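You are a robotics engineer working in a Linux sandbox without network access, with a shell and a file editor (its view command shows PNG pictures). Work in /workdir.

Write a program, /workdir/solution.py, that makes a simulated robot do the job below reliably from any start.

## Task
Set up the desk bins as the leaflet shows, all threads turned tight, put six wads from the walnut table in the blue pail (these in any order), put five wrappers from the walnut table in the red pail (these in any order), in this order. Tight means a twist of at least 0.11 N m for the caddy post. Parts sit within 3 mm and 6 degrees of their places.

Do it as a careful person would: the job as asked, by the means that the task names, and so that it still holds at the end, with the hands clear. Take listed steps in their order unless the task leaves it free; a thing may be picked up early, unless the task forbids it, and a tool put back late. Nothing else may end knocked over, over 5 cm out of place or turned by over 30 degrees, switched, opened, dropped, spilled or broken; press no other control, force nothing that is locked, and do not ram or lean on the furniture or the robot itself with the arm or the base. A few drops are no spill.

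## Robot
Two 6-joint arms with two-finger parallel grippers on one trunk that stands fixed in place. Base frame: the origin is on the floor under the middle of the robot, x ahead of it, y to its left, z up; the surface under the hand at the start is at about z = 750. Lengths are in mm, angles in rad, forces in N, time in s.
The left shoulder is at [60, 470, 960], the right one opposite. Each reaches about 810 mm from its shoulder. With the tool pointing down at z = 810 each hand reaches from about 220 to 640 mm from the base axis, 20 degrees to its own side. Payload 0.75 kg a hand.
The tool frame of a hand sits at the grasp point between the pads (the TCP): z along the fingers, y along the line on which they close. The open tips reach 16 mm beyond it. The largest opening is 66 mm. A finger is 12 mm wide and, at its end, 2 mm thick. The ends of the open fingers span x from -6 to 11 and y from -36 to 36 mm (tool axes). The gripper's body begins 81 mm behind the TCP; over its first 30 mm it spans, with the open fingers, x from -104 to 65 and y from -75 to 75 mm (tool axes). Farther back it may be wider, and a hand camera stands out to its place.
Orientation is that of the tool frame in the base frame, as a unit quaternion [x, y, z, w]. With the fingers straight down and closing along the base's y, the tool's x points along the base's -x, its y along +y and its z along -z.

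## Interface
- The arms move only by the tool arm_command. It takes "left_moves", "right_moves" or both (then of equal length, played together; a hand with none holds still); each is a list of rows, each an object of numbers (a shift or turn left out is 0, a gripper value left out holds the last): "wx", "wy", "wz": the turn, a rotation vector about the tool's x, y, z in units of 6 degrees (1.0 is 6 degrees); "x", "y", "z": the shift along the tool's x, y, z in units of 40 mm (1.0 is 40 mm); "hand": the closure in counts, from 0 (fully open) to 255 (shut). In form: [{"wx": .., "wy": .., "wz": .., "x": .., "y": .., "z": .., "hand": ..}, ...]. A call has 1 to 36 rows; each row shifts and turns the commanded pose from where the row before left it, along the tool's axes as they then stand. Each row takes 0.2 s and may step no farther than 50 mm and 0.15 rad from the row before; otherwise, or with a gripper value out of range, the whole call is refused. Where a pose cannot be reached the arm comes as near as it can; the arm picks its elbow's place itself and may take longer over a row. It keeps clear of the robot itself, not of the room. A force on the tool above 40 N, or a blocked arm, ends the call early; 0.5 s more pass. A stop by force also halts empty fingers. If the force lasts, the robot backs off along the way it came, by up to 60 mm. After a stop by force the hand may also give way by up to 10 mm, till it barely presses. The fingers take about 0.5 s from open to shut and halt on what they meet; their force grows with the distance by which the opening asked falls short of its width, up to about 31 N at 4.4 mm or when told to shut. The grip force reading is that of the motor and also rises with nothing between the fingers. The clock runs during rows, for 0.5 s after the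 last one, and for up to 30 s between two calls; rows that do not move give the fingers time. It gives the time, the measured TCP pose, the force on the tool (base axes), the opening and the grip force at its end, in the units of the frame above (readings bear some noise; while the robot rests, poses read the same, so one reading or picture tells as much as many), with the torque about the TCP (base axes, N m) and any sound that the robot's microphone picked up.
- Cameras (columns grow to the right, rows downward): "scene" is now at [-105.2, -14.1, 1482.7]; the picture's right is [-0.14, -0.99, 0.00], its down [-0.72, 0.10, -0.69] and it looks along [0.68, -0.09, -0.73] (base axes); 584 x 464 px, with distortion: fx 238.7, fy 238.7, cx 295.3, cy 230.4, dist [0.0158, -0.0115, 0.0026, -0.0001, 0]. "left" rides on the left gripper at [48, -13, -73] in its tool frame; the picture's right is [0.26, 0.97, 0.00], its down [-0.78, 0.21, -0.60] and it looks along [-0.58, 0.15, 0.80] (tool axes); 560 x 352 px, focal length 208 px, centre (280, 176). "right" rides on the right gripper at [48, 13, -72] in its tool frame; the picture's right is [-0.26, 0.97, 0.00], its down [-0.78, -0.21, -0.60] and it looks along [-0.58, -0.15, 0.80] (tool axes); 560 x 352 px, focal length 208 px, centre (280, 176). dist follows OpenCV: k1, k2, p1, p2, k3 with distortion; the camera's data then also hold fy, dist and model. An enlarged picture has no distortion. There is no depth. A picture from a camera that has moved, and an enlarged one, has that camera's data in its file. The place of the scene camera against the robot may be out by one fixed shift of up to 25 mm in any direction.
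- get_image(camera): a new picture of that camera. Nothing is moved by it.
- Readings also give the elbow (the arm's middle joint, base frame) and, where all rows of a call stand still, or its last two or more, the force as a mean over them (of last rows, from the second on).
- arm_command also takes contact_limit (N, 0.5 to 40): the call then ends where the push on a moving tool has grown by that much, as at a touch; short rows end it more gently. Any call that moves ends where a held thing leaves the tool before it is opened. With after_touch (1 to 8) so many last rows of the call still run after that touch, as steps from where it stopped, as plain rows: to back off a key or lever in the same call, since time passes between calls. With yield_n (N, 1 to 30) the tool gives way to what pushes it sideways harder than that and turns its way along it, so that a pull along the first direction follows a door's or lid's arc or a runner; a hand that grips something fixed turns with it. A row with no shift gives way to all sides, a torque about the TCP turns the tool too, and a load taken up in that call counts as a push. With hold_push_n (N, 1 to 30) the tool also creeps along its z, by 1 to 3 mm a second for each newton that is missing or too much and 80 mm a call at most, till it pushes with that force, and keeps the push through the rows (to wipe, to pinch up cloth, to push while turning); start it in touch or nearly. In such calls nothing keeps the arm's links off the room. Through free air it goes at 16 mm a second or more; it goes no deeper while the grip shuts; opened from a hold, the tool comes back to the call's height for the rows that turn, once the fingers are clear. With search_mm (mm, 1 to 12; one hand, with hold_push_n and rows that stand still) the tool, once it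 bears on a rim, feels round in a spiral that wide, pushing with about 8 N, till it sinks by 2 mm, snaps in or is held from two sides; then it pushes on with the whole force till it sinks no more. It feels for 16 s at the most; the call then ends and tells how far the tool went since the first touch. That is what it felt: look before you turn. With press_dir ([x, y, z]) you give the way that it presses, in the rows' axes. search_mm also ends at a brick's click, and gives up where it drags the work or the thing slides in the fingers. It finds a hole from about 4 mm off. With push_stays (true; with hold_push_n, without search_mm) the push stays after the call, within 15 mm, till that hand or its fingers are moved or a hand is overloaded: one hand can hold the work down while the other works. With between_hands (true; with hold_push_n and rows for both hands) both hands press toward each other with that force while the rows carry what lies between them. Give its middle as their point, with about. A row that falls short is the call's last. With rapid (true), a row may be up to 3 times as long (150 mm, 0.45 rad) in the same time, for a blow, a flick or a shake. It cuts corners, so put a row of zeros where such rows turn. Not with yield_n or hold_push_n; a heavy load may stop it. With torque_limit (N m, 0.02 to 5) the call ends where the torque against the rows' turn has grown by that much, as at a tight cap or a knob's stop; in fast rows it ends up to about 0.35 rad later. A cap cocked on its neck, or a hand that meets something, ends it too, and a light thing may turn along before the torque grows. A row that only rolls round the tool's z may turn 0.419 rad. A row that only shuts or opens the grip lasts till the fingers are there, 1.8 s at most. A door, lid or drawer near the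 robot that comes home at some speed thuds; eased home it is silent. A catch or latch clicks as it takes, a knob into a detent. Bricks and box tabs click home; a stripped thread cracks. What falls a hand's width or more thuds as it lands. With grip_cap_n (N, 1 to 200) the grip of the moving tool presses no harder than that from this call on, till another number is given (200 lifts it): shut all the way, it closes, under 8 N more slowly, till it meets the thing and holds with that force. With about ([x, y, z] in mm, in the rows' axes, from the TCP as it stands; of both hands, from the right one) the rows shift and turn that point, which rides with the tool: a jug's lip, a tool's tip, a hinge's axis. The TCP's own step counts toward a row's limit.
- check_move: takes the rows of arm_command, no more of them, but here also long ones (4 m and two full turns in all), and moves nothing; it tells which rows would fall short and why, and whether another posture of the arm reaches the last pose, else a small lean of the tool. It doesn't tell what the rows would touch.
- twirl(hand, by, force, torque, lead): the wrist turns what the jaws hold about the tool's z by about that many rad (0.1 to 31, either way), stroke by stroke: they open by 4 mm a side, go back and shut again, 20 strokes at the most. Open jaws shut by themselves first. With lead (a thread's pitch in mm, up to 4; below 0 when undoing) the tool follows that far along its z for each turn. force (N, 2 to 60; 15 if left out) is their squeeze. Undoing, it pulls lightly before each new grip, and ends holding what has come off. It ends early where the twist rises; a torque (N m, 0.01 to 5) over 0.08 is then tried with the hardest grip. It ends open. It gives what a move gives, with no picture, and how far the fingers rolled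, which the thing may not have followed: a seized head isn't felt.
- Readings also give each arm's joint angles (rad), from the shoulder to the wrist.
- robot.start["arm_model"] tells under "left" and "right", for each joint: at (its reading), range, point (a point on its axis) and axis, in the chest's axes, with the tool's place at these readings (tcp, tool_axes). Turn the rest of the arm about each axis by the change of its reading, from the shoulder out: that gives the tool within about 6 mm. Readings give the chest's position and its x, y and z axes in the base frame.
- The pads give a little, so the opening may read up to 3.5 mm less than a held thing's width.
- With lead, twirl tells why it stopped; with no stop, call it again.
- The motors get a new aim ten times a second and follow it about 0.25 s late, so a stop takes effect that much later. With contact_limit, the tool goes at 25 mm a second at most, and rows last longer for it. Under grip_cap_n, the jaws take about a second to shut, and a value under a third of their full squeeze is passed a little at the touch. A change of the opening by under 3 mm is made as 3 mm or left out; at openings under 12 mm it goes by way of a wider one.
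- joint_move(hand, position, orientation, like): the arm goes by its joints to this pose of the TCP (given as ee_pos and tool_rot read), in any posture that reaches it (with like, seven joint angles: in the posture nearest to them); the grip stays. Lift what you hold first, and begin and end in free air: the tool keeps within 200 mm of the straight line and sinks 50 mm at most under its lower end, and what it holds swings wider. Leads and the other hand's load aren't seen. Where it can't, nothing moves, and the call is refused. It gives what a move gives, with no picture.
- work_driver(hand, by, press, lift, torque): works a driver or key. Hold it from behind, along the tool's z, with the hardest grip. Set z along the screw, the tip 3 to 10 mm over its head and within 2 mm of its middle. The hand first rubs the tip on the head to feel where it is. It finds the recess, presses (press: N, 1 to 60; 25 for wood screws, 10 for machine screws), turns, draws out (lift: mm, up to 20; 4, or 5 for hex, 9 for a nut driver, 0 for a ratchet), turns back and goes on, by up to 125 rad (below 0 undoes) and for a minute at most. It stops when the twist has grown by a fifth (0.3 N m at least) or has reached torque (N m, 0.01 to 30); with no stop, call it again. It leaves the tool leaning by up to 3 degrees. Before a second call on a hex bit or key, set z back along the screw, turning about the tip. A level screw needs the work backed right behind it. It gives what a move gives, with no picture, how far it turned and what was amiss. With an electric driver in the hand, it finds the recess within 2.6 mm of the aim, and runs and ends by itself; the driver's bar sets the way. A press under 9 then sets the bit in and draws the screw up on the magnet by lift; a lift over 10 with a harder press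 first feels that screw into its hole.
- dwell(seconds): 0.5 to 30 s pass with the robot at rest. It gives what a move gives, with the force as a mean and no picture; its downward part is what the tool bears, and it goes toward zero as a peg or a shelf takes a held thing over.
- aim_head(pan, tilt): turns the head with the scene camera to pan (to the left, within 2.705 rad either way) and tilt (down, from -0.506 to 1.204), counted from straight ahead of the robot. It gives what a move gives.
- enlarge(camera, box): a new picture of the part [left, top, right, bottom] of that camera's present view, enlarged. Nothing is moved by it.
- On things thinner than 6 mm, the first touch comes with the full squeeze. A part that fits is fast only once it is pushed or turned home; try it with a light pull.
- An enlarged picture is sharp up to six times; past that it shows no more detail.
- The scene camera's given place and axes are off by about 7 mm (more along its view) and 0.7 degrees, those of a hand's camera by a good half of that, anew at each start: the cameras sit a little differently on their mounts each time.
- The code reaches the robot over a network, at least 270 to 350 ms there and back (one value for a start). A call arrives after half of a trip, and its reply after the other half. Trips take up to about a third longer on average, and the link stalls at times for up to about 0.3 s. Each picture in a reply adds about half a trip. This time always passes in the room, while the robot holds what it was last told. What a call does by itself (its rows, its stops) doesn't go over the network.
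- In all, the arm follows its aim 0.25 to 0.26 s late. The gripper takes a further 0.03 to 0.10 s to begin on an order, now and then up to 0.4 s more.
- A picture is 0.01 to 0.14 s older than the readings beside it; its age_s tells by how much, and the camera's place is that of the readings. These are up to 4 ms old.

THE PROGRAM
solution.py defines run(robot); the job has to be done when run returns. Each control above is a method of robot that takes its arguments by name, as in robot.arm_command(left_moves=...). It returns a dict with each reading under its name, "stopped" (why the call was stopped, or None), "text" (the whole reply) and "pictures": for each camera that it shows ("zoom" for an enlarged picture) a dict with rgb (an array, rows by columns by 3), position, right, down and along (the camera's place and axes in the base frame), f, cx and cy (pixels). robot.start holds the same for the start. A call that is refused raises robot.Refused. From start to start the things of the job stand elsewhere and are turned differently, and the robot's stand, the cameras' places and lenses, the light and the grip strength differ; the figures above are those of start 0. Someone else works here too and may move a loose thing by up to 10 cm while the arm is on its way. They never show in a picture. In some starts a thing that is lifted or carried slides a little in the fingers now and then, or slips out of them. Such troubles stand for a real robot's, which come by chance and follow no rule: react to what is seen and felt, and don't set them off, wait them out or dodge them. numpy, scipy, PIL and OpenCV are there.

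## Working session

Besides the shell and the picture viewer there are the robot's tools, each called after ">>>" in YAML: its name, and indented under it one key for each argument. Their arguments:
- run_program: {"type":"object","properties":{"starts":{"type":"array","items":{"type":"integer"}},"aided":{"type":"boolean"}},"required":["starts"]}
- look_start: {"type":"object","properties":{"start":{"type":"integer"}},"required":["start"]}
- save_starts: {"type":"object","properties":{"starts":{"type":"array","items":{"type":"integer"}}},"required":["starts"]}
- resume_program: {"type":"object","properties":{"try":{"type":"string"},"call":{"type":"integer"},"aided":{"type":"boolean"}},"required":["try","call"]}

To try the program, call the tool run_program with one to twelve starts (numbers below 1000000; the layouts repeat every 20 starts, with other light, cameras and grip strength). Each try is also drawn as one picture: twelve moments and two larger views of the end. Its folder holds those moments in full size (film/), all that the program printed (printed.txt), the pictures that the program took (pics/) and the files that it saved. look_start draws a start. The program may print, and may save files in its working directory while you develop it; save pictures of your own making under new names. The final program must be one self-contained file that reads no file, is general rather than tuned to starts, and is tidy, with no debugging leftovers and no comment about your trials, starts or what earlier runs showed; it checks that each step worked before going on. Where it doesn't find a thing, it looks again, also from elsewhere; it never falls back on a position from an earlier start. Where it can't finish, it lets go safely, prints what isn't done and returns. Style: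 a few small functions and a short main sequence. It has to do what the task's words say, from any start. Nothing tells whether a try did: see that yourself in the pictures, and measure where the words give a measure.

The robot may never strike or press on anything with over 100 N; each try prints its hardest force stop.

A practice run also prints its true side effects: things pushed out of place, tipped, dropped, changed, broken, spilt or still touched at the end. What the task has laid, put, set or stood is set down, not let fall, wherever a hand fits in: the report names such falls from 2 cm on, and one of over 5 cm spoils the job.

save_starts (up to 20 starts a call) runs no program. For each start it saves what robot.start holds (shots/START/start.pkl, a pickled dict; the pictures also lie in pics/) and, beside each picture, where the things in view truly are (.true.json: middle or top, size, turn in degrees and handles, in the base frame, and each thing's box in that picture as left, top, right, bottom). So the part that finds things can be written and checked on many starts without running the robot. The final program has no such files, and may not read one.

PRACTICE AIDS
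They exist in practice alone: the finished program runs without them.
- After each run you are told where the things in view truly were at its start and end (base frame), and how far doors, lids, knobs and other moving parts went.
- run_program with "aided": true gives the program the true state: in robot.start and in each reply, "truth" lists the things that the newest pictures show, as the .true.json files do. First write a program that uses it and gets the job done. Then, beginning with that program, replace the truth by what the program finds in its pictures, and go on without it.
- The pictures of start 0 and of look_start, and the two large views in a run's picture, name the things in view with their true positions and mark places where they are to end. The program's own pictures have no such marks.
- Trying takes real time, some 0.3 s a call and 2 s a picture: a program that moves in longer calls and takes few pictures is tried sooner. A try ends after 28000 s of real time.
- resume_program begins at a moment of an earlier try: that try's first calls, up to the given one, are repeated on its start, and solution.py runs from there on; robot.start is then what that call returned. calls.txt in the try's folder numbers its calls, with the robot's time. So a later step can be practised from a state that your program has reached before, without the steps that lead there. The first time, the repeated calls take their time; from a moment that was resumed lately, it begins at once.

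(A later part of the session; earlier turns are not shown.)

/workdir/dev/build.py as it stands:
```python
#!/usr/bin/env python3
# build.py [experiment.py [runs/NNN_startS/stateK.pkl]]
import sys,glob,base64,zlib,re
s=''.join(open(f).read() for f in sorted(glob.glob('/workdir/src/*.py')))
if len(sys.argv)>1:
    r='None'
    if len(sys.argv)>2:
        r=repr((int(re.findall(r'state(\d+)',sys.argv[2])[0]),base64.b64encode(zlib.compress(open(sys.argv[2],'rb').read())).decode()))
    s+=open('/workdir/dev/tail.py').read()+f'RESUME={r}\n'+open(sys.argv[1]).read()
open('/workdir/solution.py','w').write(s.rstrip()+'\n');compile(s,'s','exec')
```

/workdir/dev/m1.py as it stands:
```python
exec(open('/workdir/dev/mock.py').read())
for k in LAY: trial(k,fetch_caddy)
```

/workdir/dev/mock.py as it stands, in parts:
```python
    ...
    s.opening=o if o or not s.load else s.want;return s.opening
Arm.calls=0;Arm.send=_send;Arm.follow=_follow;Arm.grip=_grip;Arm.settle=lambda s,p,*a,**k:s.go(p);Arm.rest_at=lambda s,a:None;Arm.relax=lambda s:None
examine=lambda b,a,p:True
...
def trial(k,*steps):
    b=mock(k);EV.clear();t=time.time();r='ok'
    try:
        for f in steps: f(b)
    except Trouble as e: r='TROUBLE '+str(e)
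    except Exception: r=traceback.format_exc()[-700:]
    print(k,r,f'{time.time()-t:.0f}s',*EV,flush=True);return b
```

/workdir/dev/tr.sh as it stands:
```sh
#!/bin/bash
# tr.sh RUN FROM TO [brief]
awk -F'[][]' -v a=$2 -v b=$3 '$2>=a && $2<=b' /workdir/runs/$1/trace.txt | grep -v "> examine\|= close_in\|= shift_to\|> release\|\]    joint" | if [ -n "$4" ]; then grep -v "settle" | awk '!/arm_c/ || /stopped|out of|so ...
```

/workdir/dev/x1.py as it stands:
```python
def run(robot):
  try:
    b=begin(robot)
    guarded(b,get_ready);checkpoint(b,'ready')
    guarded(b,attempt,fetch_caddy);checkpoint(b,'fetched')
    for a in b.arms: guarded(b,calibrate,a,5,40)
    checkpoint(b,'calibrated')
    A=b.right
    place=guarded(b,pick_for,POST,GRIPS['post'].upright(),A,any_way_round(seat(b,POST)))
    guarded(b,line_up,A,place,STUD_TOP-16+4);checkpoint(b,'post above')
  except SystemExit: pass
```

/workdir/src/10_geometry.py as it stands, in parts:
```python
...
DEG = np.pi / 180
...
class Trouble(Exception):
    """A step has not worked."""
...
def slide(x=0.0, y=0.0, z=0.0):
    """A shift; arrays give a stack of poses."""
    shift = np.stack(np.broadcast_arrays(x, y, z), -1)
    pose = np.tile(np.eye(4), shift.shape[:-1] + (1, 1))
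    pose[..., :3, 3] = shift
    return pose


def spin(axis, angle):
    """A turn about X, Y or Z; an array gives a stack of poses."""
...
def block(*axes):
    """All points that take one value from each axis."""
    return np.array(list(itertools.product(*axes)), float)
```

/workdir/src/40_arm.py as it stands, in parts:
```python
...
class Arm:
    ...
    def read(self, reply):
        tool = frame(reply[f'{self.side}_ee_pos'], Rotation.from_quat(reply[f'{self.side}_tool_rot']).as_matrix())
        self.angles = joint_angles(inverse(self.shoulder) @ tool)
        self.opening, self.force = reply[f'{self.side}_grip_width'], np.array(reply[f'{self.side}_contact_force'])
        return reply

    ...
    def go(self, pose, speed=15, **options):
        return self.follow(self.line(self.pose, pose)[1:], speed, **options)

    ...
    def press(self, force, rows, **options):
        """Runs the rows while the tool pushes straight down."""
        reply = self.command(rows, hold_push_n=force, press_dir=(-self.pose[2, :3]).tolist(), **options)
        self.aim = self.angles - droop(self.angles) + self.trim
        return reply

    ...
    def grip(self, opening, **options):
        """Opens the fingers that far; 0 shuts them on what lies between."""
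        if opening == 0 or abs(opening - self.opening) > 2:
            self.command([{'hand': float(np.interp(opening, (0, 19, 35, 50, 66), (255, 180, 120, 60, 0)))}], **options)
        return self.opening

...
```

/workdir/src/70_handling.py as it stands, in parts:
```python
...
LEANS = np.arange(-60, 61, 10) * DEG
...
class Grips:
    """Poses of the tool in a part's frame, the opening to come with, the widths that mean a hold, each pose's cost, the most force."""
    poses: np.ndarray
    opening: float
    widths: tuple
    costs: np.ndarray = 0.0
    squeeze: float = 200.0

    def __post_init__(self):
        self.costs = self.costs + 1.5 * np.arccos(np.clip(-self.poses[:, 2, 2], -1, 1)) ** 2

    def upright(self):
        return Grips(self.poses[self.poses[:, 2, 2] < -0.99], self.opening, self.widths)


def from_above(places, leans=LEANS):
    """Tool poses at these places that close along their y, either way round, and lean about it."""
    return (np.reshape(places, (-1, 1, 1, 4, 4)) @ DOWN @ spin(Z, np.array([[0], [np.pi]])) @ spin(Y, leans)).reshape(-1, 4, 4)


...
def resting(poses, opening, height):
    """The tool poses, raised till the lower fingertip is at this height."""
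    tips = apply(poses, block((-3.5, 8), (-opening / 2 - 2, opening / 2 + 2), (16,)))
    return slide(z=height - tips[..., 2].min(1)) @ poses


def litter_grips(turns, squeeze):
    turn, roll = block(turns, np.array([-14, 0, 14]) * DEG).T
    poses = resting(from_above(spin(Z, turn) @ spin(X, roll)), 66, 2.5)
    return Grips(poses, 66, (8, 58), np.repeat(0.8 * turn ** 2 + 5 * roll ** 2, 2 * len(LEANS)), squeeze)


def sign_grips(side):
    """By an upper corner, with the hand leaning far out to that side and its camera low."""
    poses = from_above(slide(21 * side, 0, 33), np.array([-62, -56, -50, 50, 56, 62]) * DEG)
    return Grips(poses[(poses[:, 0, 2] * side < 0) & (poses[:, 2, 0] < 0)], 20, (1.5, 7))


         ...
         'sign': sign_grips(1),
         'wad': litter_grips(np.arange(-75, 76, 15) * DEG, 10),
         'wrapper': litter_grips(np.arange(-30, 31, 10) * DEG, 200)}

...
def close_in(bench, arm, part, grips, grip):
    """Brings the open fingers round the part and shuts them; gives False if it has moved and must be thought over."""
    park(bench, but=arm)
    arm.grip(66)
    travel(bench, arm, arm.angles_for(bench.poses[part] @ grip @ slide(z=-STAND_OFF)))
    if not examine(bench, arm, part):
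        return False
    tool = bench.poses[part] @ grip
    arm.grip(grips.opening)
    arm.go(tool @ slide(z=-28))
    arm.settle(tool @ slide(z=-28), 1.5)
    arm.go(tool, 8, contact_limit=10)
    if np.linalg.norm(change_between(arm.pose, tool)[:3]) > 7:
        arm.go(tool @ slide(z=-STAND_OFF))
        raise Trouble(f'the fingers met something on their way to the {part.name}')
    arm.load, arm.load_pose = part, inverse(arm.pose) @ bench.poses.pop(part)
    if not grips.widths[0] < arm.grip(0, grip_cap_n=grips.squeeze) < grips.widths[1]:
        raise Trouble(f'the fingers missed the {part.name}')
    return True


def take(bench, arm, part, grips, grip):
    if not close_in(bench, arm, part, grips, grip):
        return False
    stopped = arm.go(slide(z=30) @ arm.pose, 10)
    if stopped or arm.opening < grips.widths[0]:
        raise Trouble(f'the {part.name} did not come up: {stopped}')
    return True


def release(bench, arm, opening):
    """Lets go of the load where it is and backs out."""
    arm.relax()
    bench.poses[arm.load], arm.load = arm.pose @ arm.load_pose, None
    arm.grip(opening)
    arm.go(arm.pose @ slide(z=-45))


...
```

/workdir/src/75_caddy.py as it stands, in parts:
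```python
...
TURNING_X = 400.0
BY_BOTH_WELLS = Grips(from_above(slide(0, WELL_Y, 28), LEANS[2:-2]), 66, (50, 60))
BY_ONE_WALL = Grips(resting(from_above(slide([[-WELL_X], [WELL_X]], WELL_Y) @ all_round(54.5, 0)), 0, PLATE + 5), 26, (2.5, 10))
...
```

```bash
cd /workdir && python3 - <<'E'
def sub(f,a,b):
    s=open(f).read();assert s.count(a)==1,(f,a,s.count(a));open(f,'w').write(s.replace(a,b))
f='src/70_handling.py'
s=open(f).read()
a=s.index('def litter_grips');b=s.index('def sign_grips')
s=s[:a]+'''def litter_grips(turns):
    turn, offset = block(turns, (-5, 0, 5)).T
    poses = resting(from_above(slide(offset) @ spin(Z, turn)), 66, 2.5)
    return Grips(poses, 66, (12, 58), np.repeat(0.8 * turn ** 2 + abs(offset) / 30, 2 * len(LEANS)), sweep=True)


'''+s[b:]
open(f,'w').write(s)
sub(f,'(-75, 76, 15) * DEG, 10)','(-90, 76, 15) * DEG)')
sub(f,'(-30, 31, 10) * DEG, 200)','(-30, 31, 10) * DEG)')
sub(f,'''    """Poses of the tool in a part's frame, the opening to come with, the widths that mean a hold, each pose's cost, the most force."""''',
'''    """Poses of the tool in a part's frame, the opening to come with, the widths that mean a hold, and each pose's cost.

    With sweep, the fingertips shut gently and stay on the table, to catch a thing that is widest at its foot.
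    """''')
sub(f,'squeeze: float = 200.0','sweep: bool = False')
sub(f,'''    if not grips.widths[0] < arm.grip(0, grip_cap_n=grips.squeeze) < grips.widths[1]:
''','''    if grips.sweep:
        arm.press(10, [{}] * 6 + [{'hand': 255}] + [{}] * 8, grip_cap_n=9)
    else:
        arm.grip(0, grip_cap_n=200)
    if not grips.widths[0] < arm.opening < grips.widths[1]:
        release(bench, arm, grips.opening)
''')
sub(f,'''    stopped = arm.go(slide(z=30) @ arm.pose, 10)
    if stopped or arm.opening < grips.widths[0]:
        raise Trouble(f'the {part.name} did not come up: {stopped}')
''','''    start, width = arm.pose, arm.opening
    if arm.go(slide(z=15) @ start, 6) or arm.opening < max(grips.widths[0], width - 4):
        arm.go(start, 6, contact_limit=8)
        release(bench, arm, grips.opening)
        raise Trouble(f'the {part.name} did not come up')
''')
E
python3 dev/build.py dev/x1.py && python3 dev/m1.py
```

```text
0 Traceback (most recent call last):
  File "<string>", line 34, in trial
  File "<string>", line 1292, in fetch_caddy
  File "<string>", line 1243, in clear_lane
  File "<string>", line 1243, in <genexpr>
  File "<string>", line 1250, in move_aside
  File "<string>", line 1179, in shift_to
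  File "<string>", line 1111, in take
  File "<string>", line 16, in close_in
  File "<string>", line 1101, in close_in
  File "<string>", line 644, in press
  File "<string>", line 602, in command
AttributeError: type object 'R' has no attribute 'arm_command'
 0s l:wad0
1 Traceback (most recent call last):
  File "<string>", line 34, in trial
  File "<string>", line 1292, in fetch_caddy
  File "<string>", line 1243, in clear_lane
  File "<string>", line 1243, in <genexpr>
  File "<string>", line 1250, in move_aside
  File "<string>", line 1179, in shift_to
  File "<string>", line 1111, in take
  File "<string>", line 16, in close_in
  File "<string>", line 1101, in close_in
  File "<string>", line 644, in press
  File "<string>", line 602, in command
AttributeError: type object 'R' has no attribute 'arm_command'
 0s r:wrap20
2 Traceback (most recent call last):
  File "<string>", line 34, in trial
  File "<string>", line 1292, in fetch_caddy
  File "<string>", line 1243, in clear_lane
  File "<string>", line 1243, in <genexpr>
  File "<string>", line 1250, in move_aside
  File "<string>", line 1179, in shift_to
  File "<string>", line 1111, in take
  File "<string>", line 16, in close_in
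  File "<string>", line 1101, in close_in
  File "<string>", line 644, in press
  File "<string>", line 602, in command
AttributeError: type object 'R' has no attribute 'arm_command'
 0s r:wrap10
3 Traceback (most recent call last):
  File "<string>", line 34, in trial
  File "<string>", line 1292, in fetch_caddy
  File "<string>", line 1243, in clear_lane
  File "<string>", line 1243, in <genexpr>
  File "<string>", line 1250, in move_aside
  File "<string>", line 1179, in shift_to
  File "<string>", line 1111, in take
  File "<string>", line 16, in close_in
  File "<string>", line 1101, in close_in
  File "<string>", line 644, in press
  File "<string>", line 602, in command
AttributeError: type object 'R' has no attribute 'arm_command'
 0s r:wrap0
4 Traceback (most recent call last):
  File "<string>", line 34, in trial
  File "<string>", line 1292, in fetch_caddy
  File "<string>", line 1243, in clear_lane
  File "<string>", line 1243, in <genexpr>
  File "<string>", line 1250, in move_aside
  File "<string>", line 1179, in shift_to
  File "<string>", line 1111, in take
  File "<string>", line 16, in close_in
  File "<string>", line 1101, in close_in
  File "<string>", line 644, in press
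  File "<string>", line 602, in command
AttributeError: type object 'R' has no attribute 'arm_command'
 0s l:wad0
5 Traceback (most recent call last):
  File "<string>", line 34, in trial
  File "<string>", line 1292, in fetch_caddy
  File "<string>", line 1243, in clear_lane
  File "<string>", line 1243, in <genexpr>
  File "<string>", line 1250, in move_aside
  File "<string>", line 1179, in shift_to
  File "<string>", line 1111, in take
  File "<string>", line 16, in close_in
  File "<string>", line 1101, in close_in
  File "<string>", line 644, in press
  File "<string>", line 602, in command
AttributeError: type object 'R' has no attribute 'arm_command'
 0s l:wad0
6 Traceback (most recent call last):
  File "<string>", line 34, in trial
  File "<string>", line 1292, in fetch_caddy
  File "<string>", line 1243, in clear_lane
  File "<string>", line 1243, in <genexpr>
  File "<string>", line 1250, in move_aside
  File "<string>", line 1179, in shift_to
  File "<string>", line 1111, in take
  File "<string>", line 16, in close_in
  File "<string>", line 1101, in close_in
  File "<string>", line 644, in press
  File "<string>", line 602, in command
AttributeError: type object 'R' has no attribute 'arm_command'
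 1s l:wad0
7 Traceback (most recent call last):
  File "<string>", line 34, in trial
  File "<string>", line 1292, in fetch_caddy
  File "<string>", line 1243, in clear_lane
  File "<string>", line 1243, in <genexpr>
  File "<string>", line 1250, in move_aside
  File "<string>", line 1179, in shift_to
  File "<string>", line 1111, in take
  File "<string>", line 16, in close_in
  File "<string>", line 1101, in close_in
  File "<string>", line 644, in press
  File "<string>", line 602, in command
AttributeError: type object 'R' has no attribute 'arm_command'
 1s l:knob0 r:wrap10
8 Traceback (most recent call last):
  File "<string>", line 34, in trial
  File "<string>", line 1292, in fetch_caddy
  File "<string>", line 1243, in clear_lane
  File "<string>", line 1243, in <genexpr>
  File "<string>", line 1250, in move_aside
  File "<string>", line 1179, in shift_to
  File "<string>", line 1111, in take
  File "<string>", line 16, in close_in
  File "<string>", line 1101, in close_in
  File "<string>", line 644, in press
  File "<string>", line 602, in command
AttributeError: type object 'R' has no attribute 'arm_command'
 0s l:wad40
9 Traceback (most recent call last):
  File "<string>", line 34, in trial
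  File "<string>", line 1292, in fetch_caddy
  File "<string>", line 1243, in clear_lane
  File "<string>", line 1243, in <genexpr>
  File "<string>", line 1250, in move_aside
  File "<string>", line 1179, in shift_to
  File "<string>", line 1111, in take
  File "<string>", line 16, in close_in
  File "<string>", line 1101, in close_in
  File "<string>", line 644, in press
  File "<string>", line 602, in command
AttributeError: type object 'R' has no attribute 'arm_command'
 0s l:wad0
10 Traceback (most recent call last):
  File "<string>", line 34, in trial
  File "<string>", line 1292, in fetch_caddy
  File "<string>", line 1243, in clear_lane
  File "<string>", line 1243, in <genexpr>
  File "<string>", line 1250, in move_aside
  File "<string>", line 1179, in shift_to
  File "<string>", line 1111, in take
  File "<string>", line 16, in close_in
  File "<string>", line 1101, in close_in
  File "<string>", line 644, in press
  File "<string>", line 602, in command
AttributeError: type object 'R' has no attribute 'arm_command'
 1s l:wad0
11 Traceback (most recent call last):
  File "<string>", line 34, in trial
  File "<string>", line 1292, in fetch_caddy
  File "<string>", line 1243, in clear_lane
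  File "<string>", line 1243, in <genexpr>
  File "<string>", line 1250, in move_aside
  File "<string>", line 1179, in shift_to
  File "<string>", line 1111, in take
  File "<string>", line 16, in close_in
  File "<string>", line 1101, in close_in
  File "<string>", line 644, in press
  File "<string>", line 602, in command
AttributeError: type object 'R' has no attribute 'arm_command'
 0s l:wad0
```

```bash
cd /workdir && sed -i 's/^Arm.calls=0;/Arm.press=lambda s,f,rows,**k:s.grip(0) if any("hand" in r for r in rows) else None\nArm.calls=0;/; s/except Exception: r=traceback.format_exc()\[-700:\]/except Exception: print(traceback.format_exc()[-500:]);raise SystemExit/' dev/mock.py && python3 dev/m1.py
```

```text
0 ok 4s l:wad0 l:wad10 l:wad0 r:wrap0 l:wrap0 r:cadd20 r:wrap10 r:cadd0
1 ok 16s r:wrap20 l:wad10 r:wrap30 r:wrap0 l:wad30 l:wrap0 r:wad0 r:cadd20 r:wad0 r:cadd20
2 ok 2s r:wrap10 r:wrap0 r:wrap10 l:wad10 l:wrap0 r:cadd10
3 ok 5s r:wrap0 l:wad10 r:wrap30 r:wrap30 r:wrap10 r:wad20 l:cadd20 l:cadd10
4 ok 3s l:wad0 r:wrap0 r:wrap20 r:wrap0 l:wad0 l:wad20 l:wad10 r:cadd30 l:cadd0 l:cadd0 l:cadd0
5 ok 3s l:wad0 l:wad20 r:wrap10 l:wad10 l:wad30 l:cadd10
6 ok 4s l:wad0 l:wad40 r:wrap0 l:wrap0 r:cadd30
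7 ok 6s l:knob0 r:wrap10 l:wad0 l:wad0 r:wrap10 l:wad20 r:cadd20 r:wad10 r:cadd10
8 ok 14s l:wad40 l:wad10 l:wad10 r:wrap50 l:wrap10 r:wad0 l:cadd30
9 ok 3s l:wad0 l:wad10 r:wrap0 l:wad10 l:wad30 r:cadd20 r:cadd0
10 ok 7s l:wad0 l:wad30 r:wrap10 l:wad10 l:wad40 l:wad0 l:wrap10 r:cadd20 r:cadd20
11 ok 10s l:wad0 r:wrap0 r:wrap10 l:wad0 r:wad0 r:cadd40
```

>>> run_program:
  starts: [0,4]

```text
start 0: the program ran to its end; ended at 511 s after 263 calls; force stops 0; side effects: none; picture: runs/022_start0/film.png
truly, at the start (base frame, mm): bin caddy middle [580.0, -99.0, 765.0], turned -88.0 degrees; blue pail middle [664.0, 139.0, 810.0], turned 90.0 degrees; blue sign middle [516.0, -536.0, 779.0], turned -112.0 degrees; red pail middle [629.0, -343.0, 810.0], turned 171.0 degrees; red sign middle [484.0, -523.0, 779.0], turned -112.0 degrees; caddy post middle [549.0, -549.0, 834.0], turned 68.0 degrees; carrying knob middle [599.0, 267.0, 767.0], turned -85.0 degrees; yellow pail ring middle [749.0, 300.0, 758.0], turned -24.0 degrees; green pail ring middle [684.0, -509.0, 758.0], turned 98.0 degrees; wad middle [388.0, -365.0, 763.0], turned -69.0 degrees; wad middle [368.0, 16.0, 763.0], turned -30.0 degrees; wad middle [478.0, -347.0, 763.0], turned -31.0 degrees; wad middle [297.0, -339.0, 762.0], turned -31.0 degrees; wad middle [430.0, 150.0, 761.0], turned -76.0 degrees; wad middle [348.0, 145.0, 762.0], turned 12.0 degrees; wrapper middle [702.0, -218.0, 760.0], turned 90.0 degrees
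truly, at the end (base frame, mm): bin caddy middle [459.0, -103.0, 765.0], turned -89.0 degrees; blue pail middle [664.0, 139.0, 810.0], turned 90.0 degrees; blue sign middle [516.0, -536.0, 779.0], turned -112.0 degrees; red pail middle [629.0, -343.0, 810.0], turned 171.0 degrees; red sign middle [484.0, -523.0, 779.0], turned -112.0 degrees; caddy post middle [549.0, -549.0, 834.0], turned 68.0 degrees; carrying knob middle [599.0, 267.0, 767.0], turned -85.0 degrees; yellow pail ring middle [749.0, 300.0, 758.0], turned -24.0 degrees; green pail ring middle [684.0, -509.0, 758.0], turned 98.0 degrees; wad middle [327.0, 341.0, 762.0], turned 12.0 degrees; wad middle [331.0, 276.0, 763.0], turned 59.0 degrees; wad middle [391.0, 321.0, 761.0], turned 60.0 degrees; wad middle [297.0, -339.0, 762.0], turned -31.0 degrees; wad middle [388.0, -365.0, 763.0], turned -69.0 degrees; wrapper middle [414.0, -438.0, 759.0], turned -66.0 degrees; wrapper middle [478.0, 240.0, 760.0], turned -139.0 degrees
[263] FAILED attempt Trouble('the fingers missed the caddy')

start 4: the program ran to its end; ended at 503 s after 252 calls; force stops 1, the hardest at 40 N; side effects: none; picture: runs/022_start4/film.png
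truly, at the start (base frame, mm): bin caddy middle [576.0, -62.0, 765.0], turned 78.0 degrees; blue pail middle [616.0, 179.0, 810.0], turned -95.0 degrees; blue sign middle [469.0, -429.0, 779.0], turned -90.0 degrees; red pail middle [603.0, -310.0, 810.0], turned -94.0 degrees; red sign middle [434.0, -429.0, 779.0], turned -90.0 degrees; caddy post middle [504.0, -429.0, 834.0], turned 90.0 degrees; carrying knob middle [520.0, 459.0, 767.0], turned 32.0 degrees; yellow pail ring middle [763.0, 373.0, 758.0], turned -18.0 degrees; green pail ring middle [718.0, -512.0, 758.0], turned 29.0 degrees; wad middle [495.0, 191.0, 762.0], turned -63.0 degrees; wad middle [411.0, -18.0, 761.0], turned 5.0 degrees; wad middle [346.0, -344.0, 762.0], turned -51.0 degrees; wad middle [265.0, -23.0, 763.0], turned -37.0 degrees; wad middle [388.0, 165.0, 763.0], turned -158.0 degrees; wad middle [466.0, -323.0, 763.0], turned 141.0 degrees; wrapper middle [393.0, -113.0, 760.0], turned 159.0 degrees
truly, at the end (base frame, mm): bin caddy middle [571.0, -70.0, 765.0], turned 78.0 degrees; blue pail middle [616.0, 179.0, 810.0], turned -95.0 degrees; blue sign middle [469.0, -429.0, 779.0], turned -90.0 degrees; red pail middle [603.0, -310.0, 810.0], turned -94.0 degrees; red sign middle [434.0, -429.0, 779.0], turned -90.0 degrees; caddy post middle [504.0, -429.0, 834.0], turned 90.0 degrees; carrying knob middle [520.0, 459.0, 767.0], turned 32.0 degrees; yellow pail ring middle [763.0, 373.0, 758.0], turned -18.0 degrees; green pail ring middle [718.0, -512.0, 758.0], turned 29.0 degrees; wad middle [336.0, 327.0, 763.0], turned 15.0 degrees; wad middle [330.0, 261.0, 763.0], turned -113.0 degrees; wad middle [399.0, 304.0, 761.0], turned -131.0 degrees; wad middle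 [495.0, 191.0, 762.0], turned -63.0 degrees; wad middle [466.0, -323.0, 763.0], turned 141.0 degrees; wrapper middle [355.0, -261.0, 759.0], turned -126.0 degrees; wrapper middle [328.0, -517.0, 760.0], turned -105.0 degrees
[252] FAILED attempt Trouble('the fingers missed the caddy')
```

```bash
cd /workdir && n=$(grep -n "close_in .* caddy" runs/022_start0/trace.txt | sed -n 3p | sed 's/.*\[\([0-9]*\)\] >.*/\1/'); grep "close_in .* caddy\|! close_in" runs/022_start0/trace.txt runs/022_start4/trace.txt -h | grep -v "= close" | cut -c1-90 | head -24
```

```text
[118] > close_in right caddy . <[27.4 -0.1 30.8] y-75.0 t20.0>
[150] > close_in right caddy . <[ 0. 14. 28.] y180.0 t10.0>
[159] ! close_in the fingers missed the caddy
[165] > close_in right caddy . <[ 0. 14. 28.] y180.0 t10.0>
[173] ! close_in the fingers missed the caddy
[179] > close_in right caddy . <[ 0. 14. 28.] y0.0 t0.0>
[187] ! close_in the fingers missed the caddy
[193] > close_in right caddy . <[ 0. 14. 28.] y180.0 t40.0>
[201] ! close_in the fingers missed the caddy
[207] > close_in right caddy . <[ 0. 14. 28.] y180.0 t20.0>
[215] ! close_in the fingers missed the caddy
[221] > close_in right caddy . <[ 0. 14. 28.] y180.0 t40.0>
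[229] ! close_in the fingers missed the caddy
[235] > close_in right caddy . <[ 0. 14. 28.] y180.0 t0.0>
[243] ! close_in the fingers missed the caddy
[249] > close_in right caddy . <[ 0. 14. 28.] y180.0 t10.0>
[257] ! close_in the fingers missed the caddy
[134] > close_in right caddy . <[ 0. 14. 28.] y0.0 t30.0>
[147] ! close_in the fingers missed the caddy
[153] > close_in right caddy . <[ 0. 14. 28.] y0.0 t30.0>
[162] ! close_in the fingers missed the caddy
[168] > close_in right caddy . <[ 0. 14. 28.] y0.0 t20.0>
[176] ! close_in the fingers missed the caddy
[182] > close_in right caddy . <[ 0. 14. 28.] y0.0 t30.0>
```

```bash
cd /workdir && W=150 dev/tr.sh 022_start0 150 158; grep -h "grip_cap_n': 200" runs/022_start[04]/trace.txt | sed 's/.*w=//' | cut -c1-5 | tr '\n' ' '; dev/pic.py 022_start0:f152,f153 2
```

```text
[150] arm_c r n=4 p=[ 415.9 -440.8 809.6] F=[ 0.4 -0.4 -2.7] w=65.5 t=335.2
[150] > drag_once
[150] > close_in right caddy . <[ 0. 14. 28.] y180.0 t10.0>
[151] arm_c r n=26 p=[ 473.6 -113.2 845.6] F=[-6.7 -4.7 0.8] w=65.5 t=341.4
[152] fit caddy <[ 455.6 -108.1 750. ] y-89.3 t0.0> d [-0.9 0.3 -0. -0. -0. -0.4] share 0.95
[152] = examine right caddy -> True 0.1s
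[153] arm_c r n=4 p=[ 469.6 -105.2 804.2] F=[-0.3 -1.8 2.5] w=65.5 t=343.6
[154] arm_c r n=11 p=[ 471.4 -106. 803.9] F=[-2. -0.3 0.1] w=65.5 t=346.6
[154] settle [-2.1 1.1 -1.2 -0.2 0.1 0.3] -> [-0.3 0.3 -1.5 -0.2 -0.2 0.2] 1
[155] arm_c r n=5 {'contact_limit': 10} p=[ 470.9 -100.6 779.2] F=[-4.4 -3.8 1.7] w=65.5 t=348.7
[156] arm_c r n=1 {'grip_cap_n': 200} p=[ 471. -100.3 779.2] F=[-5.6 -5.8 3.8] w=24.3 t=350.2
[157] arm_c r n=1 p=[ 471. -100.3 779.2] F=[-2.1 -1.1 -0.2] w=24.3 t=351.3
[158] arm_c r n=1 p=[470.9 -99.2 779.3] F=[ 2.5 1.9 -0.4] w=66.0 t=352.5
5.0 t 24.3  23.8  24.8  5.1 t 3.8 t 4.3 t 24.8  24.3  3.5 t 3.5 t 24.8  6.2 t 3.5 t 23.5  24.0  24.3  
```

View /tmp/m.png

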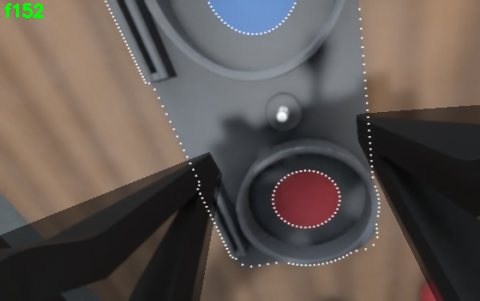

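```bash
cd /workdir && sed -i 's/from_above(slide(0, WELL_Y, 28), LEANS\[2:-2\])/from_above(slide(0, WELL_Y, 28) @ spin(Z, np.pi \/ 2), LEANS[2:-2])/' src/75_caddy.py && python3 dev/m1.py && python3 dev/build.py dev/x1.py
```

```text
0 ok 4s l:wad0 l:wad10 l:wad0 r:wrap0 l:wrap0 r:cadd20
1 ok 19s r:wrap20 l:wad10 r:wrap30 r:wrap0 l:wad30 l:wrap0 r:wad0 r:cadd20 r:wad0 r:cadd10
2 ok 3s r:wrap10 r:wrap0 r:wrap10 l:wad10 l:wrap0 r:cadd10
3 ok 5s r:wrap0 l:wad10 r:wrap30 r:wrap30 r:wrap10 r:wad20 l:cadd20 l:cadd10
4 ok 5s l:wad0 r:wrap0 r:wrap20 r:wrap0 l:wad0 l:wad20 l:wad10 r:cadd20 r:cadd10 l:cadd0 l:cadd0 l:cadd0 r:cadd20
5 ok 3s l:wad0 l:wad20 r:wrap10 l:wad10 l:wad30 l:cadd10
6 ok 4s l:wad0 l:wad40 r:wrap0 l:wrap0 r:cadd20
7 ok 6s l:knob0 r:wrap10 l:wad0 l:wad0 r:wrap10 l:wad20 r:cadd20 r:wad10 r:cadd10
8 ok 15s l:wad40 l:wad10 l:wad10 r:wrap50 l:wrap10 r:wad0 l:cadd20
9 ok 3s l:wad0 l:wad10 r:wrap0 l:wad10 l:wad30 r:cadd20
10 ok 7s l:wad0 l:wad30 r:wrap10 l:wad10 l:wad40 l:wad0 l:wrap10 r:cadd20 r:cadd10
11 ok 9s l:wad0 r:wrap0 r:wrap10 l:wad0 r:wad0 r:cadd20 r:cadd10
```

>>> run_program:
  starts: [0,4,2]

```text
start 0: the program ran to its end; ended at 453 s after 211 calls; force stops 0; side effects: bins post is still touched; picture: runs/023_start0/film.png
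truly, at the start (base frame, mm): bin caddy middle [580.0, -99.0, 765.0], turned -88.0 degrees; blue pail middle [664.0, 139.0, 810.0], turned 90.0 degrees; blue sign middle [516.0, -536.0, 779.0], turned -112.0 degrees; red pail middle [629.0, -343.0, 810.0], turned 171.0 degrees; red sign middle [484.0, -523.0, 779.0], turned -112.0 degrees; caddy post middle [549.0, -549.0, 834.0], turned 68.0 degrees; carrying knob middle [599.0, 267.0, 767.0], turned -85.0 degrees; yellow pail ring middle [749.0, 300.0, 758.0], turned -24.0 degrees; green pail ring middle [684.0, -509.0, 758.0], turned 98.0 degrees; wad middle [388.0, -365.0, 763.0], turned -69.0 degrees; wad middle [368.0, 16.0, 763.0], turned -30.0 degrees; wad middle [478.0, -347.0, 763.0], turned -31.0 degrees; wad middle [297.0, -339.0, 762.0], turned -31.0 degrees; wad middle [430.0, 150.0, 761.0], turned -76.0 degrees; wad middle [348.0, 145.0, 762.0], turned 12.0 degrees; wrapper middle [702.0, -218.0, 760.0], turned 90.0 degrees
truly, at the end (base frame, mm): bin caddy middle [344.0, 3.0, 765.0], turned -91.0 degrees; blue pail middle [664.0, 139.0, 810.0], turned 90.0 degrees; blue sign middle [514.0, -536.0, 779.0], turned -112.0 degrees; red pail middle [629.0, -343.0, 810.0], turned 171.0 degrees; red sign middle [481.0, -522.0, 779.0], turned -112.0 degrees; caddy post middle [359.0, 3.0, 860.0], turned -27.0 degrees; carrying knob middle [599.0, 267.0, 767.0], turned -85.0 degrees; yellow pail ring middle [749.0, 300.0, 758.0], turned -24.0 degrees; green pail ring middle [684.0, -509.0, 758.0], turned 98.0 degrees; wad middle [326.0, 341.0, 762.0], turned 12.0 degrees; wad middle [331.0, 276.0, 763.0], turned 59.0 degrees; wad middle [392.0, 320.0, 761.0], turned 58.0 degrees; wad middle [297.0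, -339.0, 762.0], turned -31.0 degrees; wad middle [388.0, -365.0, 763.0], turned -69.0 degrees; wrapper middle [412.0, -437.0, 759.0], turned -63.0 degrees; wrapper middle [478.0, 241.0, 760.0], turned -140.0 degrees

start 4: the program ran to its end; ended at 670 s after 336 calls; force stops 0; side effects: bins post is still touched; picture: runs/023_start4/film.png
truly, at the start (base frame, mm): bin caddy middle [576.0, -62.0, 765.0], turned 78.0 degrees; blue pail middle [616.0, 179.0, 810.0], turned -95.0 degrees; blue sign middle [469.0, -429.0, 779.0], turned -90.0 degrees; red pail middle [603.0, -310.0, 810.0], turned -94.0 degrees; red sign middle [434.0, -429.0, 779.0], turned -90.0 degrees; caddy post middle [504.0, -429.0, 834.0], turned 90.0 degrees; carrying knob middle [520.0, 459.0, 767.0], turned 32.0 degrees; yellow pail ring middle [763.0, 373.0, 758.0], turned -18.0 degrees; green pail ring middle [718.0, -512.0, 758.0], turned 29.0 degrees; wad middle [495.0, 191.0, 762.0], turned -63.0 degrees; wad middle [411.0, -18.0, 761.0], turned 5.0 degrees; wad middle [346.0, -344.0, 762.0], turned -51.0 degrees; wad middle [265.0, -23.0, 763.0], turned -37.0 degrees; wad middle [388.0, 165.0, 763.0], turned -158.0 degrees; wad middle [466.0, -323.0, 763.0], turned 141.0 degrees; wrapper middle [393.0, -113.0, 760.0], turned 159.0 degrees
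truly, at the end (base frame, mm): bin caddy middle [350.0, -11.0, 765.0], turned -90.0 degrees; blue pail middle [616.0, 179.0, 810.0], turned -95.0 degrees; blue sign middle [468.0, -429.0, 779.0], turned -90.0 degrees; red pail middle [603.0, -310.0, 810.0], turned -94.0 degrees; red sign middle [433.0, -429.0, 779.0], turned -90.0 degrees; caddy post middle [365.0, -12.0, 861.0], turned -140.0 degrees; carrying knob middle [520.0, 459.0, 767.0], turned 32.0 degrees; yellow pail ring middle [763.0, 373.0, 758.0], turned -18.0 degrees; green pail ring middle [718.0, -512.0, 758.0], turned 29.0 degrees; wad middle [344.0, 328.0, 763.0], turned 30.0 degrees; blue pail top [616.0, 179.0, 754.0], turned -95.0 degrees; wad middle [332.0, 261.0, 763.0], turned -113.0 degrees; wad middle [398.0, 281.0, 761.0], turned -174.0 degrees; wad middle [495.0, 191.0, 762.0], turned -63.0 degrees; wad middle [466.0, -323.0, 763.0], turned 141.0 degrees; wrapper middle [356.0, -261.0, 759.0], turned -127.0 degrees

start 2: the program ran to its end; ended at 314 s after 143 calls; force stops 0; side effects: none; picture: runs/023_start2/film.png
truly, at the start (base frame, mm): bin caddy middle [536.0, -160.0, 765.0], turned -90.0 degrees; blue pail middle [643.0, 77.0, 810.0], turned 6.0 degrees; blue sign middle [451.0, -562.0, 779.0], turned -86.0 degrees; red pail middle [632.0, -403.0, 810.0], turned -87.0 degrees; red sign middle [416.0, -565.0, 779.0], turned -86.0 degrees; caddy post middle [486.0, -560.0, 834.0], turned 94.0 degrees; carrying knob middle [436.0, 371.0, 767.0], turned 7.0 degrees; yellow pail ring middle [583.0, 230.0, 758.0], turned -84.0 degrees; green pail ring middle [702.0, -593.0, 758.0], turned -126.0 degrees; wad middle [516.0, 385.0, 761.0],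 turned 166.0 degrees; wad middle [308.0, -569.0, 762.0], turned 166.0 degrees; wad middle [694.0, -207.0, 763.0], turned 60.0 degrees; wad middle [309.0, 269.0, 762.0], turned 42.0 degrees; wad middle [429.0, 57.0, 763.0], turned 91.0 degrees; wad middle [506.0, -373.0, 763.0], turned -177.0 degrees; wrapper middle [321.0, -173.0, 760.0], turned 150.0 degrees
truly, at the end (base frame, mm): bin caddy middle [347.0, -2.0, 765.0], turned -91.0 degrees; blue pail middle [643.0, 77.0, 810.0], turned 6.0 degrees; blue sign middle [451.0, -562.0, 779.0], turned -86.0 degrees; red pail middle [632.0, -403.0, 810.0], turned -87.0 degrees; red sign middle [416.0, -565.0, 779.0], turned -86.0 degrees; caddy post middle [487.0, -560.0, 834.0], turned 93.0 degrees; carrying knob middle [436.0, 371.0, 767.0], turned 7.0 degrees; yellow pail ring middle [583.0, 230.0, 758.0], turned -84.0 degrees; green pail ring middle [702.0, -593.0, 758.0], turned -126.0 degrees; wad middle [328.0, 331.0, 763.0], turned 134.0 degrees; wad middle [308.0, -569.0, 762.0], turned 166.0 degrees; wad middle [694.0, -207.0, 763.0], turned 60.0 degrees; wad middle [309.0, 269.0, 762.0], turned 42.0 degrees; wad middle [516.0, 385.0, 761.0], turned 166.0 degrees; wad middle [506.0, -373.0, 763.0], turned -177.0 degrees; wrapper middle [288.0, -298.0, 760.0], turned -20.0 degrees
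[143] FAILED attempt Trouble('the caddy is not to be seen')
```

```bash
cd /workdir && ls runs/023*/*.pkl; W=150 dev/tr.sh 023_start2 120 143 b | tail -12;  W=150 dev/tr.sh 023_start0 194 211; dev/pic.py 023_start2:f135,f136 023_start0:f200,f208,f209 3 2>&1 | tail -1; ls runs/023_start2/fit01[34]* runs/023_start0/fit0[12][09]*
```

```text
runs/023_start0/state174.pkl
runs/023_start0/state198.pkl
runs/023_start0/state211.pkl
runs/023_start0/state50.pkl
runs/023_start2/state50.pkl
runs/023_start4/state297.pkl
runs/023_start4/state322.pkl
runs/023_start4/state336.pkl
runs/023_start4/state51.pkl
[120] > drag_once
[120] > close_in right caddy . <[ 0. 14. 28.] y90.0 t10.0>
[124] fit caddy <[ 532.3 -163.2 750. ] y-90.6 t0.0> d [-0.4 -0.3 0. -0. -0. 0. ] share 0.86
[124] = examine right caddy -> True 0.0s
[137] fit caddy <[337.6 -1.7 748.2] y-92.3 t0.3> d [-5.9 2.5 -0. 0. -0. -0.9] share 0.42
[138] fit caddy <[336.4 -1.5 750. ] y-92.3 t0.0> d [ 1.6 2.6 -0. 0. -0. -0.8] share 0.41
[138] ! fetch_caddy the caddy is not to be seen
[142] fit caddy <[337.7 -1.8 748.2] y-92.3 t0.3> d [-5.8 2.5 -0. 0. -0. -0.9] share 0.41
[143] fit caddy <[335.4 -1.8 750. ] y-91.6 t0.0> d [ 0.7 2.2 -0. -0. -0. -0.2] share 0.38
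[143] ## FAILED attempt Trouble('the caddy is not to be seen')
[194] fit caddy <[347. -2. 748.3] y-92.0 t2.6> d [ 4.3 1.3 -1.7 -0.9 2.5 -0.8] share 0.90
[195] arm_c r n=23 p=[ 426. -143.4 930.2] F=[ 4.8 2. -0.5] w=66.0 t=418.7
[196] fit caddy <[340.2 -1.2 747.4] y-91.2 t0.4> d [-2.5 2.2 -2.6 -0.1 0.4 -0.1] share 0.85
[197] arm_c r n=21 p=[ 283.8 -518.8 1080. ] F=[ 2.4 -0.3 0.5] w=66.0 t=424.4
[198] checkpoint calibrated 198
[198] > pick_for post . right a(12, 4, 4)
[198] > close_in right post . <[ 0. 0. 121.] y-165.0 t0.0>
[199] arm_c r n=8 p=[ 542.3 -546.8 946.7] F=[-5.8 0.8 0.2] w=66.0 t=428.0
[200] fit post <[ 546.5 -555.6 758. ] y3.7 t0.0> d [ 1.3 -1.6 0. 0. 0. 3.4] share 1.00
[200] = examine right post -> True 0.0s
[201] arm_c r n=1 p=[ 544.5 -547.1 946.4] F=[-3.8 0.8 -0.9] w=46.0 t=429.8
[202] arm_c r n=4 p=[ 548. -547.4 908.3] F=[ 1. -0.1 2.3] w=46.0 t=431.5
[202] settle [-0.4 0.4 -0.1 0.1 0.1 0.2] -> [-0.4 0.4 -0.1 0.1 0.1 0.2] 0
[203] arm_c r n=4 {'contact_limit': 10} p=[ 547.9 -547.4 879.9] F=[ 0.9 -0.7 2.3] w=46.0 t=433.5
[204] arm_c r n=1 {'grip_cap_n': 200} p=[ 547.8 -547.9 879.5] F=[ 1.9 -1.1 5.3] w=20.7 t=434.8
[205] arm_c r n=6 p=[ 546.2 -548.1 890. ] F=[ 1.5 0.4 -3.7] w=20.7 t=436.8
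[205] = pick_for post . right a(12, 4, 4) -> <[356.7 -3.7 766. ] y-91.2 t0.0> 0.1s
[206] arm_c r n=31 p=[358.5 2.7 904.8] F=[ 6.6 11. -0.9] w=20.7 t=444.1
[208] fit post <[355.8 -5.5 782.5] y-90.6 t0.6> d [ 1.2 -0.4 -1.3 0.1 -0.4 0.5] share 0.76
[209] arm_c r n=1 p=[358.4 2.9 903.3] F=[3. 5.3 0.4] w=20.7 t=446.3
[210] arm_c r n=11 p=[359.3 3.8 903.2] F=[-1. -0.3 -1. ] w=20.7 t=449.4
[211] arm_c r n=11 p=[359.7 3. 904.6] F=[-3.3 -5.6 -2.9] w=20.7 t=452.5
[211] settle [-1.2 -0.4 -2.3 -0.4 0.2 0.3] -> [ 0.2 -0.3 -1. -0.2 0.2 -0.1] 2
[211] checkpoint post above 211
runs/023_start0/fit0190_0.jpg
runs/023_start0/fit0192_0.jpg
runs/023_start0/fit0194_0.jpg
runs/023_start0/fit0196_0.jpg
runs/023_start0/fit0200_0.jpg
runs/023_start0/fit0208_0.jpg
runs/023_start0/fit0208_1.jpg
runs/023_start2/fit0137_0.jpg
runs/023_start2/fit0138_0.jpg
runs/023_start2/fit0142_0.jpg
runs/023_start2/fit0143_0.jpg
```

```bash
cd /workdir && W=560 dev/pic.py 023_start2:f137,137 023_start0:f194,f200,f208 3; grep "fit caddy" runs/023_start0/trace.txt | cut -c1-110 | sed -n 12,30p
```

```text
[48]   fit caddy <[ 578.5 -104.8  749.6] y-88.3 t0.2> d [ 0.   0.2 -0.4 -0.2  0.1  0. ] share 0.99
[114]   fit caddy <[ 577.3 -104.9  750. ] y-88.5 t0.0> d [-1.2  0.  -0.  -0.  -0.  -0.1] share 1.01
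[130]   fit caddy <[ 453.6 -108.6  750.6] y-87.0 t0.4> d [-0.7  1.  -0.   0.   0.   2.4] share 0.94
[145]   fit caddy <[ 453.7 -109.2  750. ] y-87.4 t0.0> d [ 0.1 -0.6 -0.  -0.   0.  -0.4] share 0.91
[159]   fit caddy <[347.3  -7.  749.4] y-90.8 t0.2> d [ 0.4  0.7 -0.   0.   0.   0.4] share 0.88
[161]   fit caddy <[346.4  -7.4 750. ] y-90.8 t0.0> d [-0.9 -0.4 -0.  -0.   0.  -0. ] share 0.90
[174]   fit caddy <[342.7  -3.4 750.2] y-91.2 t0.3> d [-0.1  0.6 -0.   0.  -0.   0. ] share 0.86
[176]   fit caddy <[343.   -3.6 750.2] y-90.9 t0.1> d [ 0.3 -0.3  0.2  0.1 -0.1  0.3] share 0.93
[178]   fit caddy <[349.   -5.9 747.6] y-91.3 t1.2> d [ 6.3 -2.6 -2.4 -0.3  1.2 -0.1] share 0.86
[180]   fit caddy <[342.5  -4.3 748.3] y-91.1 t0.3> d [-0.2 -1.  -1.7 -0.1  0.3  0.1] share 0.86
[182]   fit caddy <[343.   -1.8 749.6] y-91.1 t0.9> d [ 0.3  1.6 -0.4  0.1 -0.9  0. ] share 0.90
[184]   fit caddy <[343.   -2.6 750.4] y-91.2 t0.2> d [ 0.3  0.8  0.4  0.2 -0.   0. ] share 0.91
[188]   fit caddy <[340.8  -4.  749.4] y-90.1 t0.9> d [-1.9 -0.7 -0.6 -0.9 -0.2  1.1] share 0.84
[190]   fit caddy <[343.3  -2.5 749.3] y-91.1 t0.8> d [ 0.6  0.9 -0.7  0.2 -0.7  0.1] share 0.86
[192]   fit caddy <[342.6  -2.9 750.6] y-91.0 t0.6> d [-0.1  0.4  0.6  0.4 -0.4  0.2] share 0.97
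[194]   fit caddy <[347.   -2.  748.3] y-92.0 t2.6> d [ 4.3  1.3 -1.7 -0.9  2.5 -0.8] share 0.90
[196]   fit caddy <[340.2  -1.2 747.4] y-91.2 t0.4> d [-2.5  2.2 -2.6 -0.1  0.4 -0.1] share 0.85
```

View /tmp/m.png

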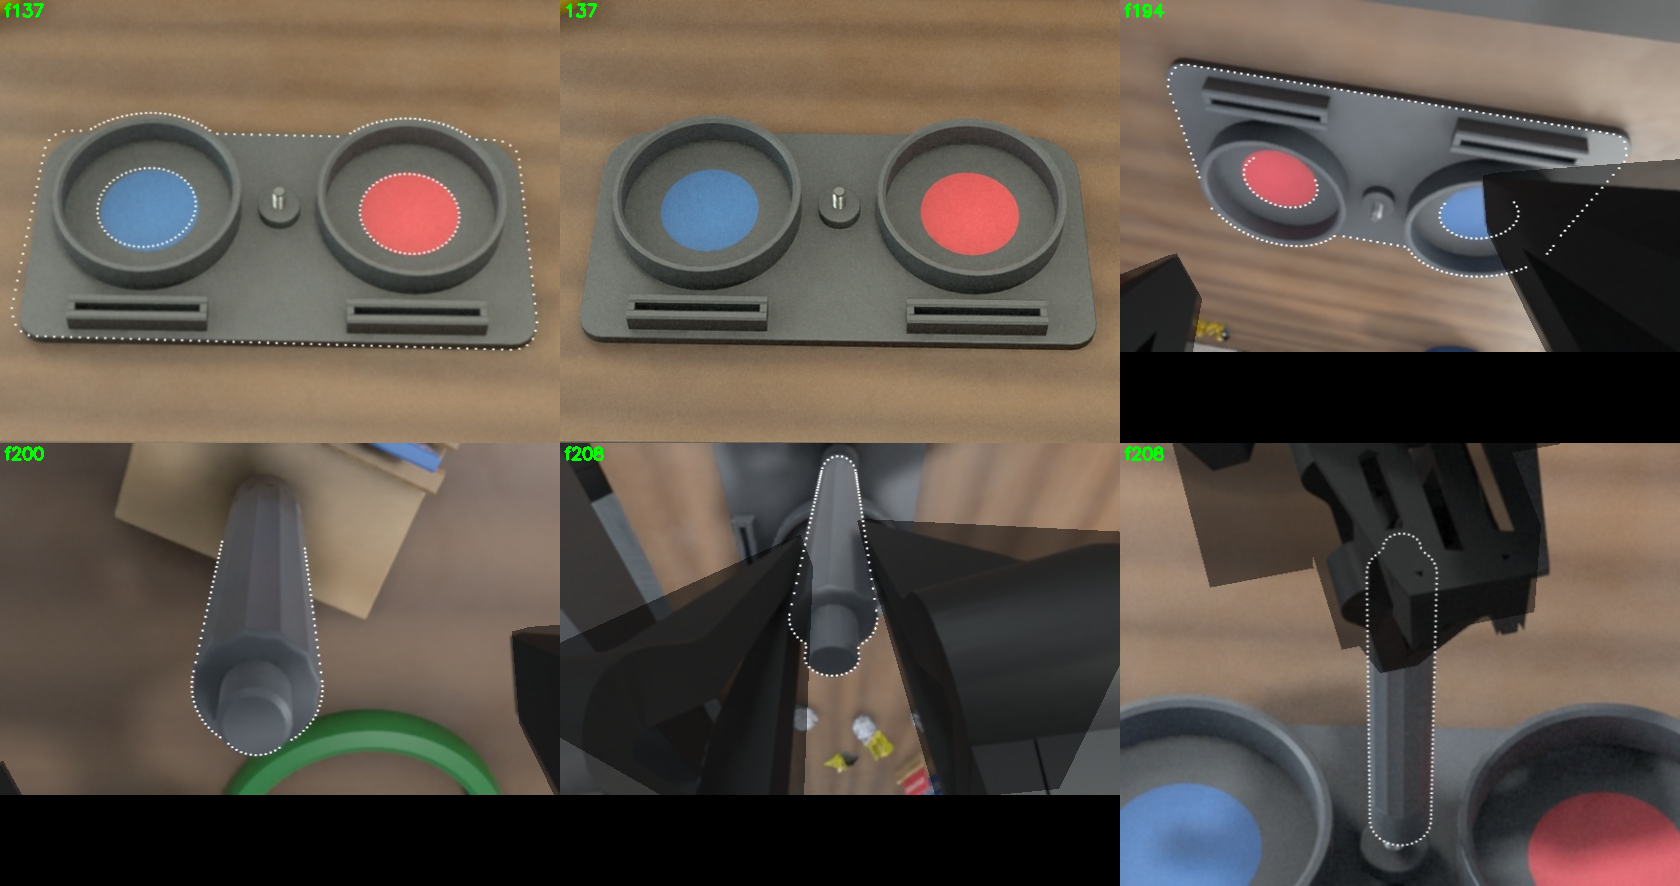

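```bash
cd /workdir && for r in 023_start2 023_start0 023_start4; do grep "fit caddy" runs/$r/trace.txt | cut -c1-110 | sed -n 1,2p; done; grep "fit caddy" runs/023_start2/trace.txt | cut -c1-110 | sed -n 3,14p; W=560 dev/pic.py 023_start2:f10,f13 023_start0:f174 3 || ls runs/023_start2/fit00[01]*
```

```text
[10]   fit caddy <[ 532.7 -163.   784.2] y-90.6 t3.1> d [-30.1   3.   34.2  -0.7   3.   -0.6] share 0.79
[14]   fit caddy <[ 532.7 -162.9  750. ] y-90.6 t0.0> d [-0.1  0.1  0.  -0.  -0.   0. ] share 0.78
[10]   fit caddy <[ 578.4 -105.2  765.4] y-88.4 t0.5> d [-15.2   0.9  15.4   0.5   0.1   0.5] share 0.95
[14]   fit caddy <[ 578.5 -105.   750. ] y-88.3 t0.0> d [ 0.1  0.2 -0.   0.   0.   0. ] share 0.95
[10]   fit caddy <[572.1 -51.1 754.5] y78.9 t0.4> d [-4.3  0.5  4.5 -0.   0.4 -0.1] share 0.94
[14]   fit caddy <[572.3 -51.2 750. ] y78.9 t0.0> d [ 0.2 -0.  -0.   0.   0.   0. ] share 0.94
[22]   fit caddy <[ 553.7 -150.8  755. ] y-91.8 t5.7> d [-4.1 -3.1  5.   4.5 -3.5  4.7] share 0.99
[24]   fit caddy <[ 534.2 -169.1  754. ] y-90.5 t0.7> d [ 1.   1.4  4.  -0.6  0.4  0.1] share 0.91
[26]   fit caddy <[ 533.6 -162.1  752.3] y-90.6 t0.4> d [-2.4  1.9  2.3  0.1 -0.4  0. ] share 0.99
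[28]   fit caddy <[ 532.4 -162.1  750.9] y-90.7 t0.2> d [-0.3  0.9  0.9 -0.  -0.2 -0.1] share 0.91
[30]   fit caddy <[ 532.4 -161.4  749.9] y-90.6 t0.3> d [-0.3  1.5 -0.1  0.  -0.3 -0. ] share 0.97
[40]   fit caddy <[ 531.6 -164.7  743.8] y-87.0 t2.7> d [-2.8  7.5 -6.2 -2.7 -0.5 -2.3] share 0.97
[42]   fit caddy <[ 530.2 -158.7  747. ] y-89.7 t2.5> d [ 4.2 -0.2 -3.   1.   2.3  0.9] share 0.88
[44]   fit caddy <[ 532.  -162.6  747.7] y-91.0 t1.2> d [ 1.8 -0.2 -2.3 -0.4 -1.1 -0.4] share 0.97
[46]   fit caddy <[ 531.6 -161.3  751.1] y-90.6 t0.5> d [-1.   1.6  1.1  0.3 -0.4 -0. ] share 0.93
[48]   fit caddy <[ 531.1 -163.1  750.8] y-90.5 t0.2> d [-1.5 -0.2  0.8  0.2 -0.   0.1] share 0.97
[124]   fit caddy <[ 532.3 -163.2  750. ] y-90.6 t0.0> d [-0.4 -0.3  0.  -0.  -0.   0. ] share 0.86
[137]   fit caddy <[337.6  -1.7 748.2] y-92.3 t0.3> d [-5.9  2.5 -0.   0.  -0.  -0.9] share 0.42
```

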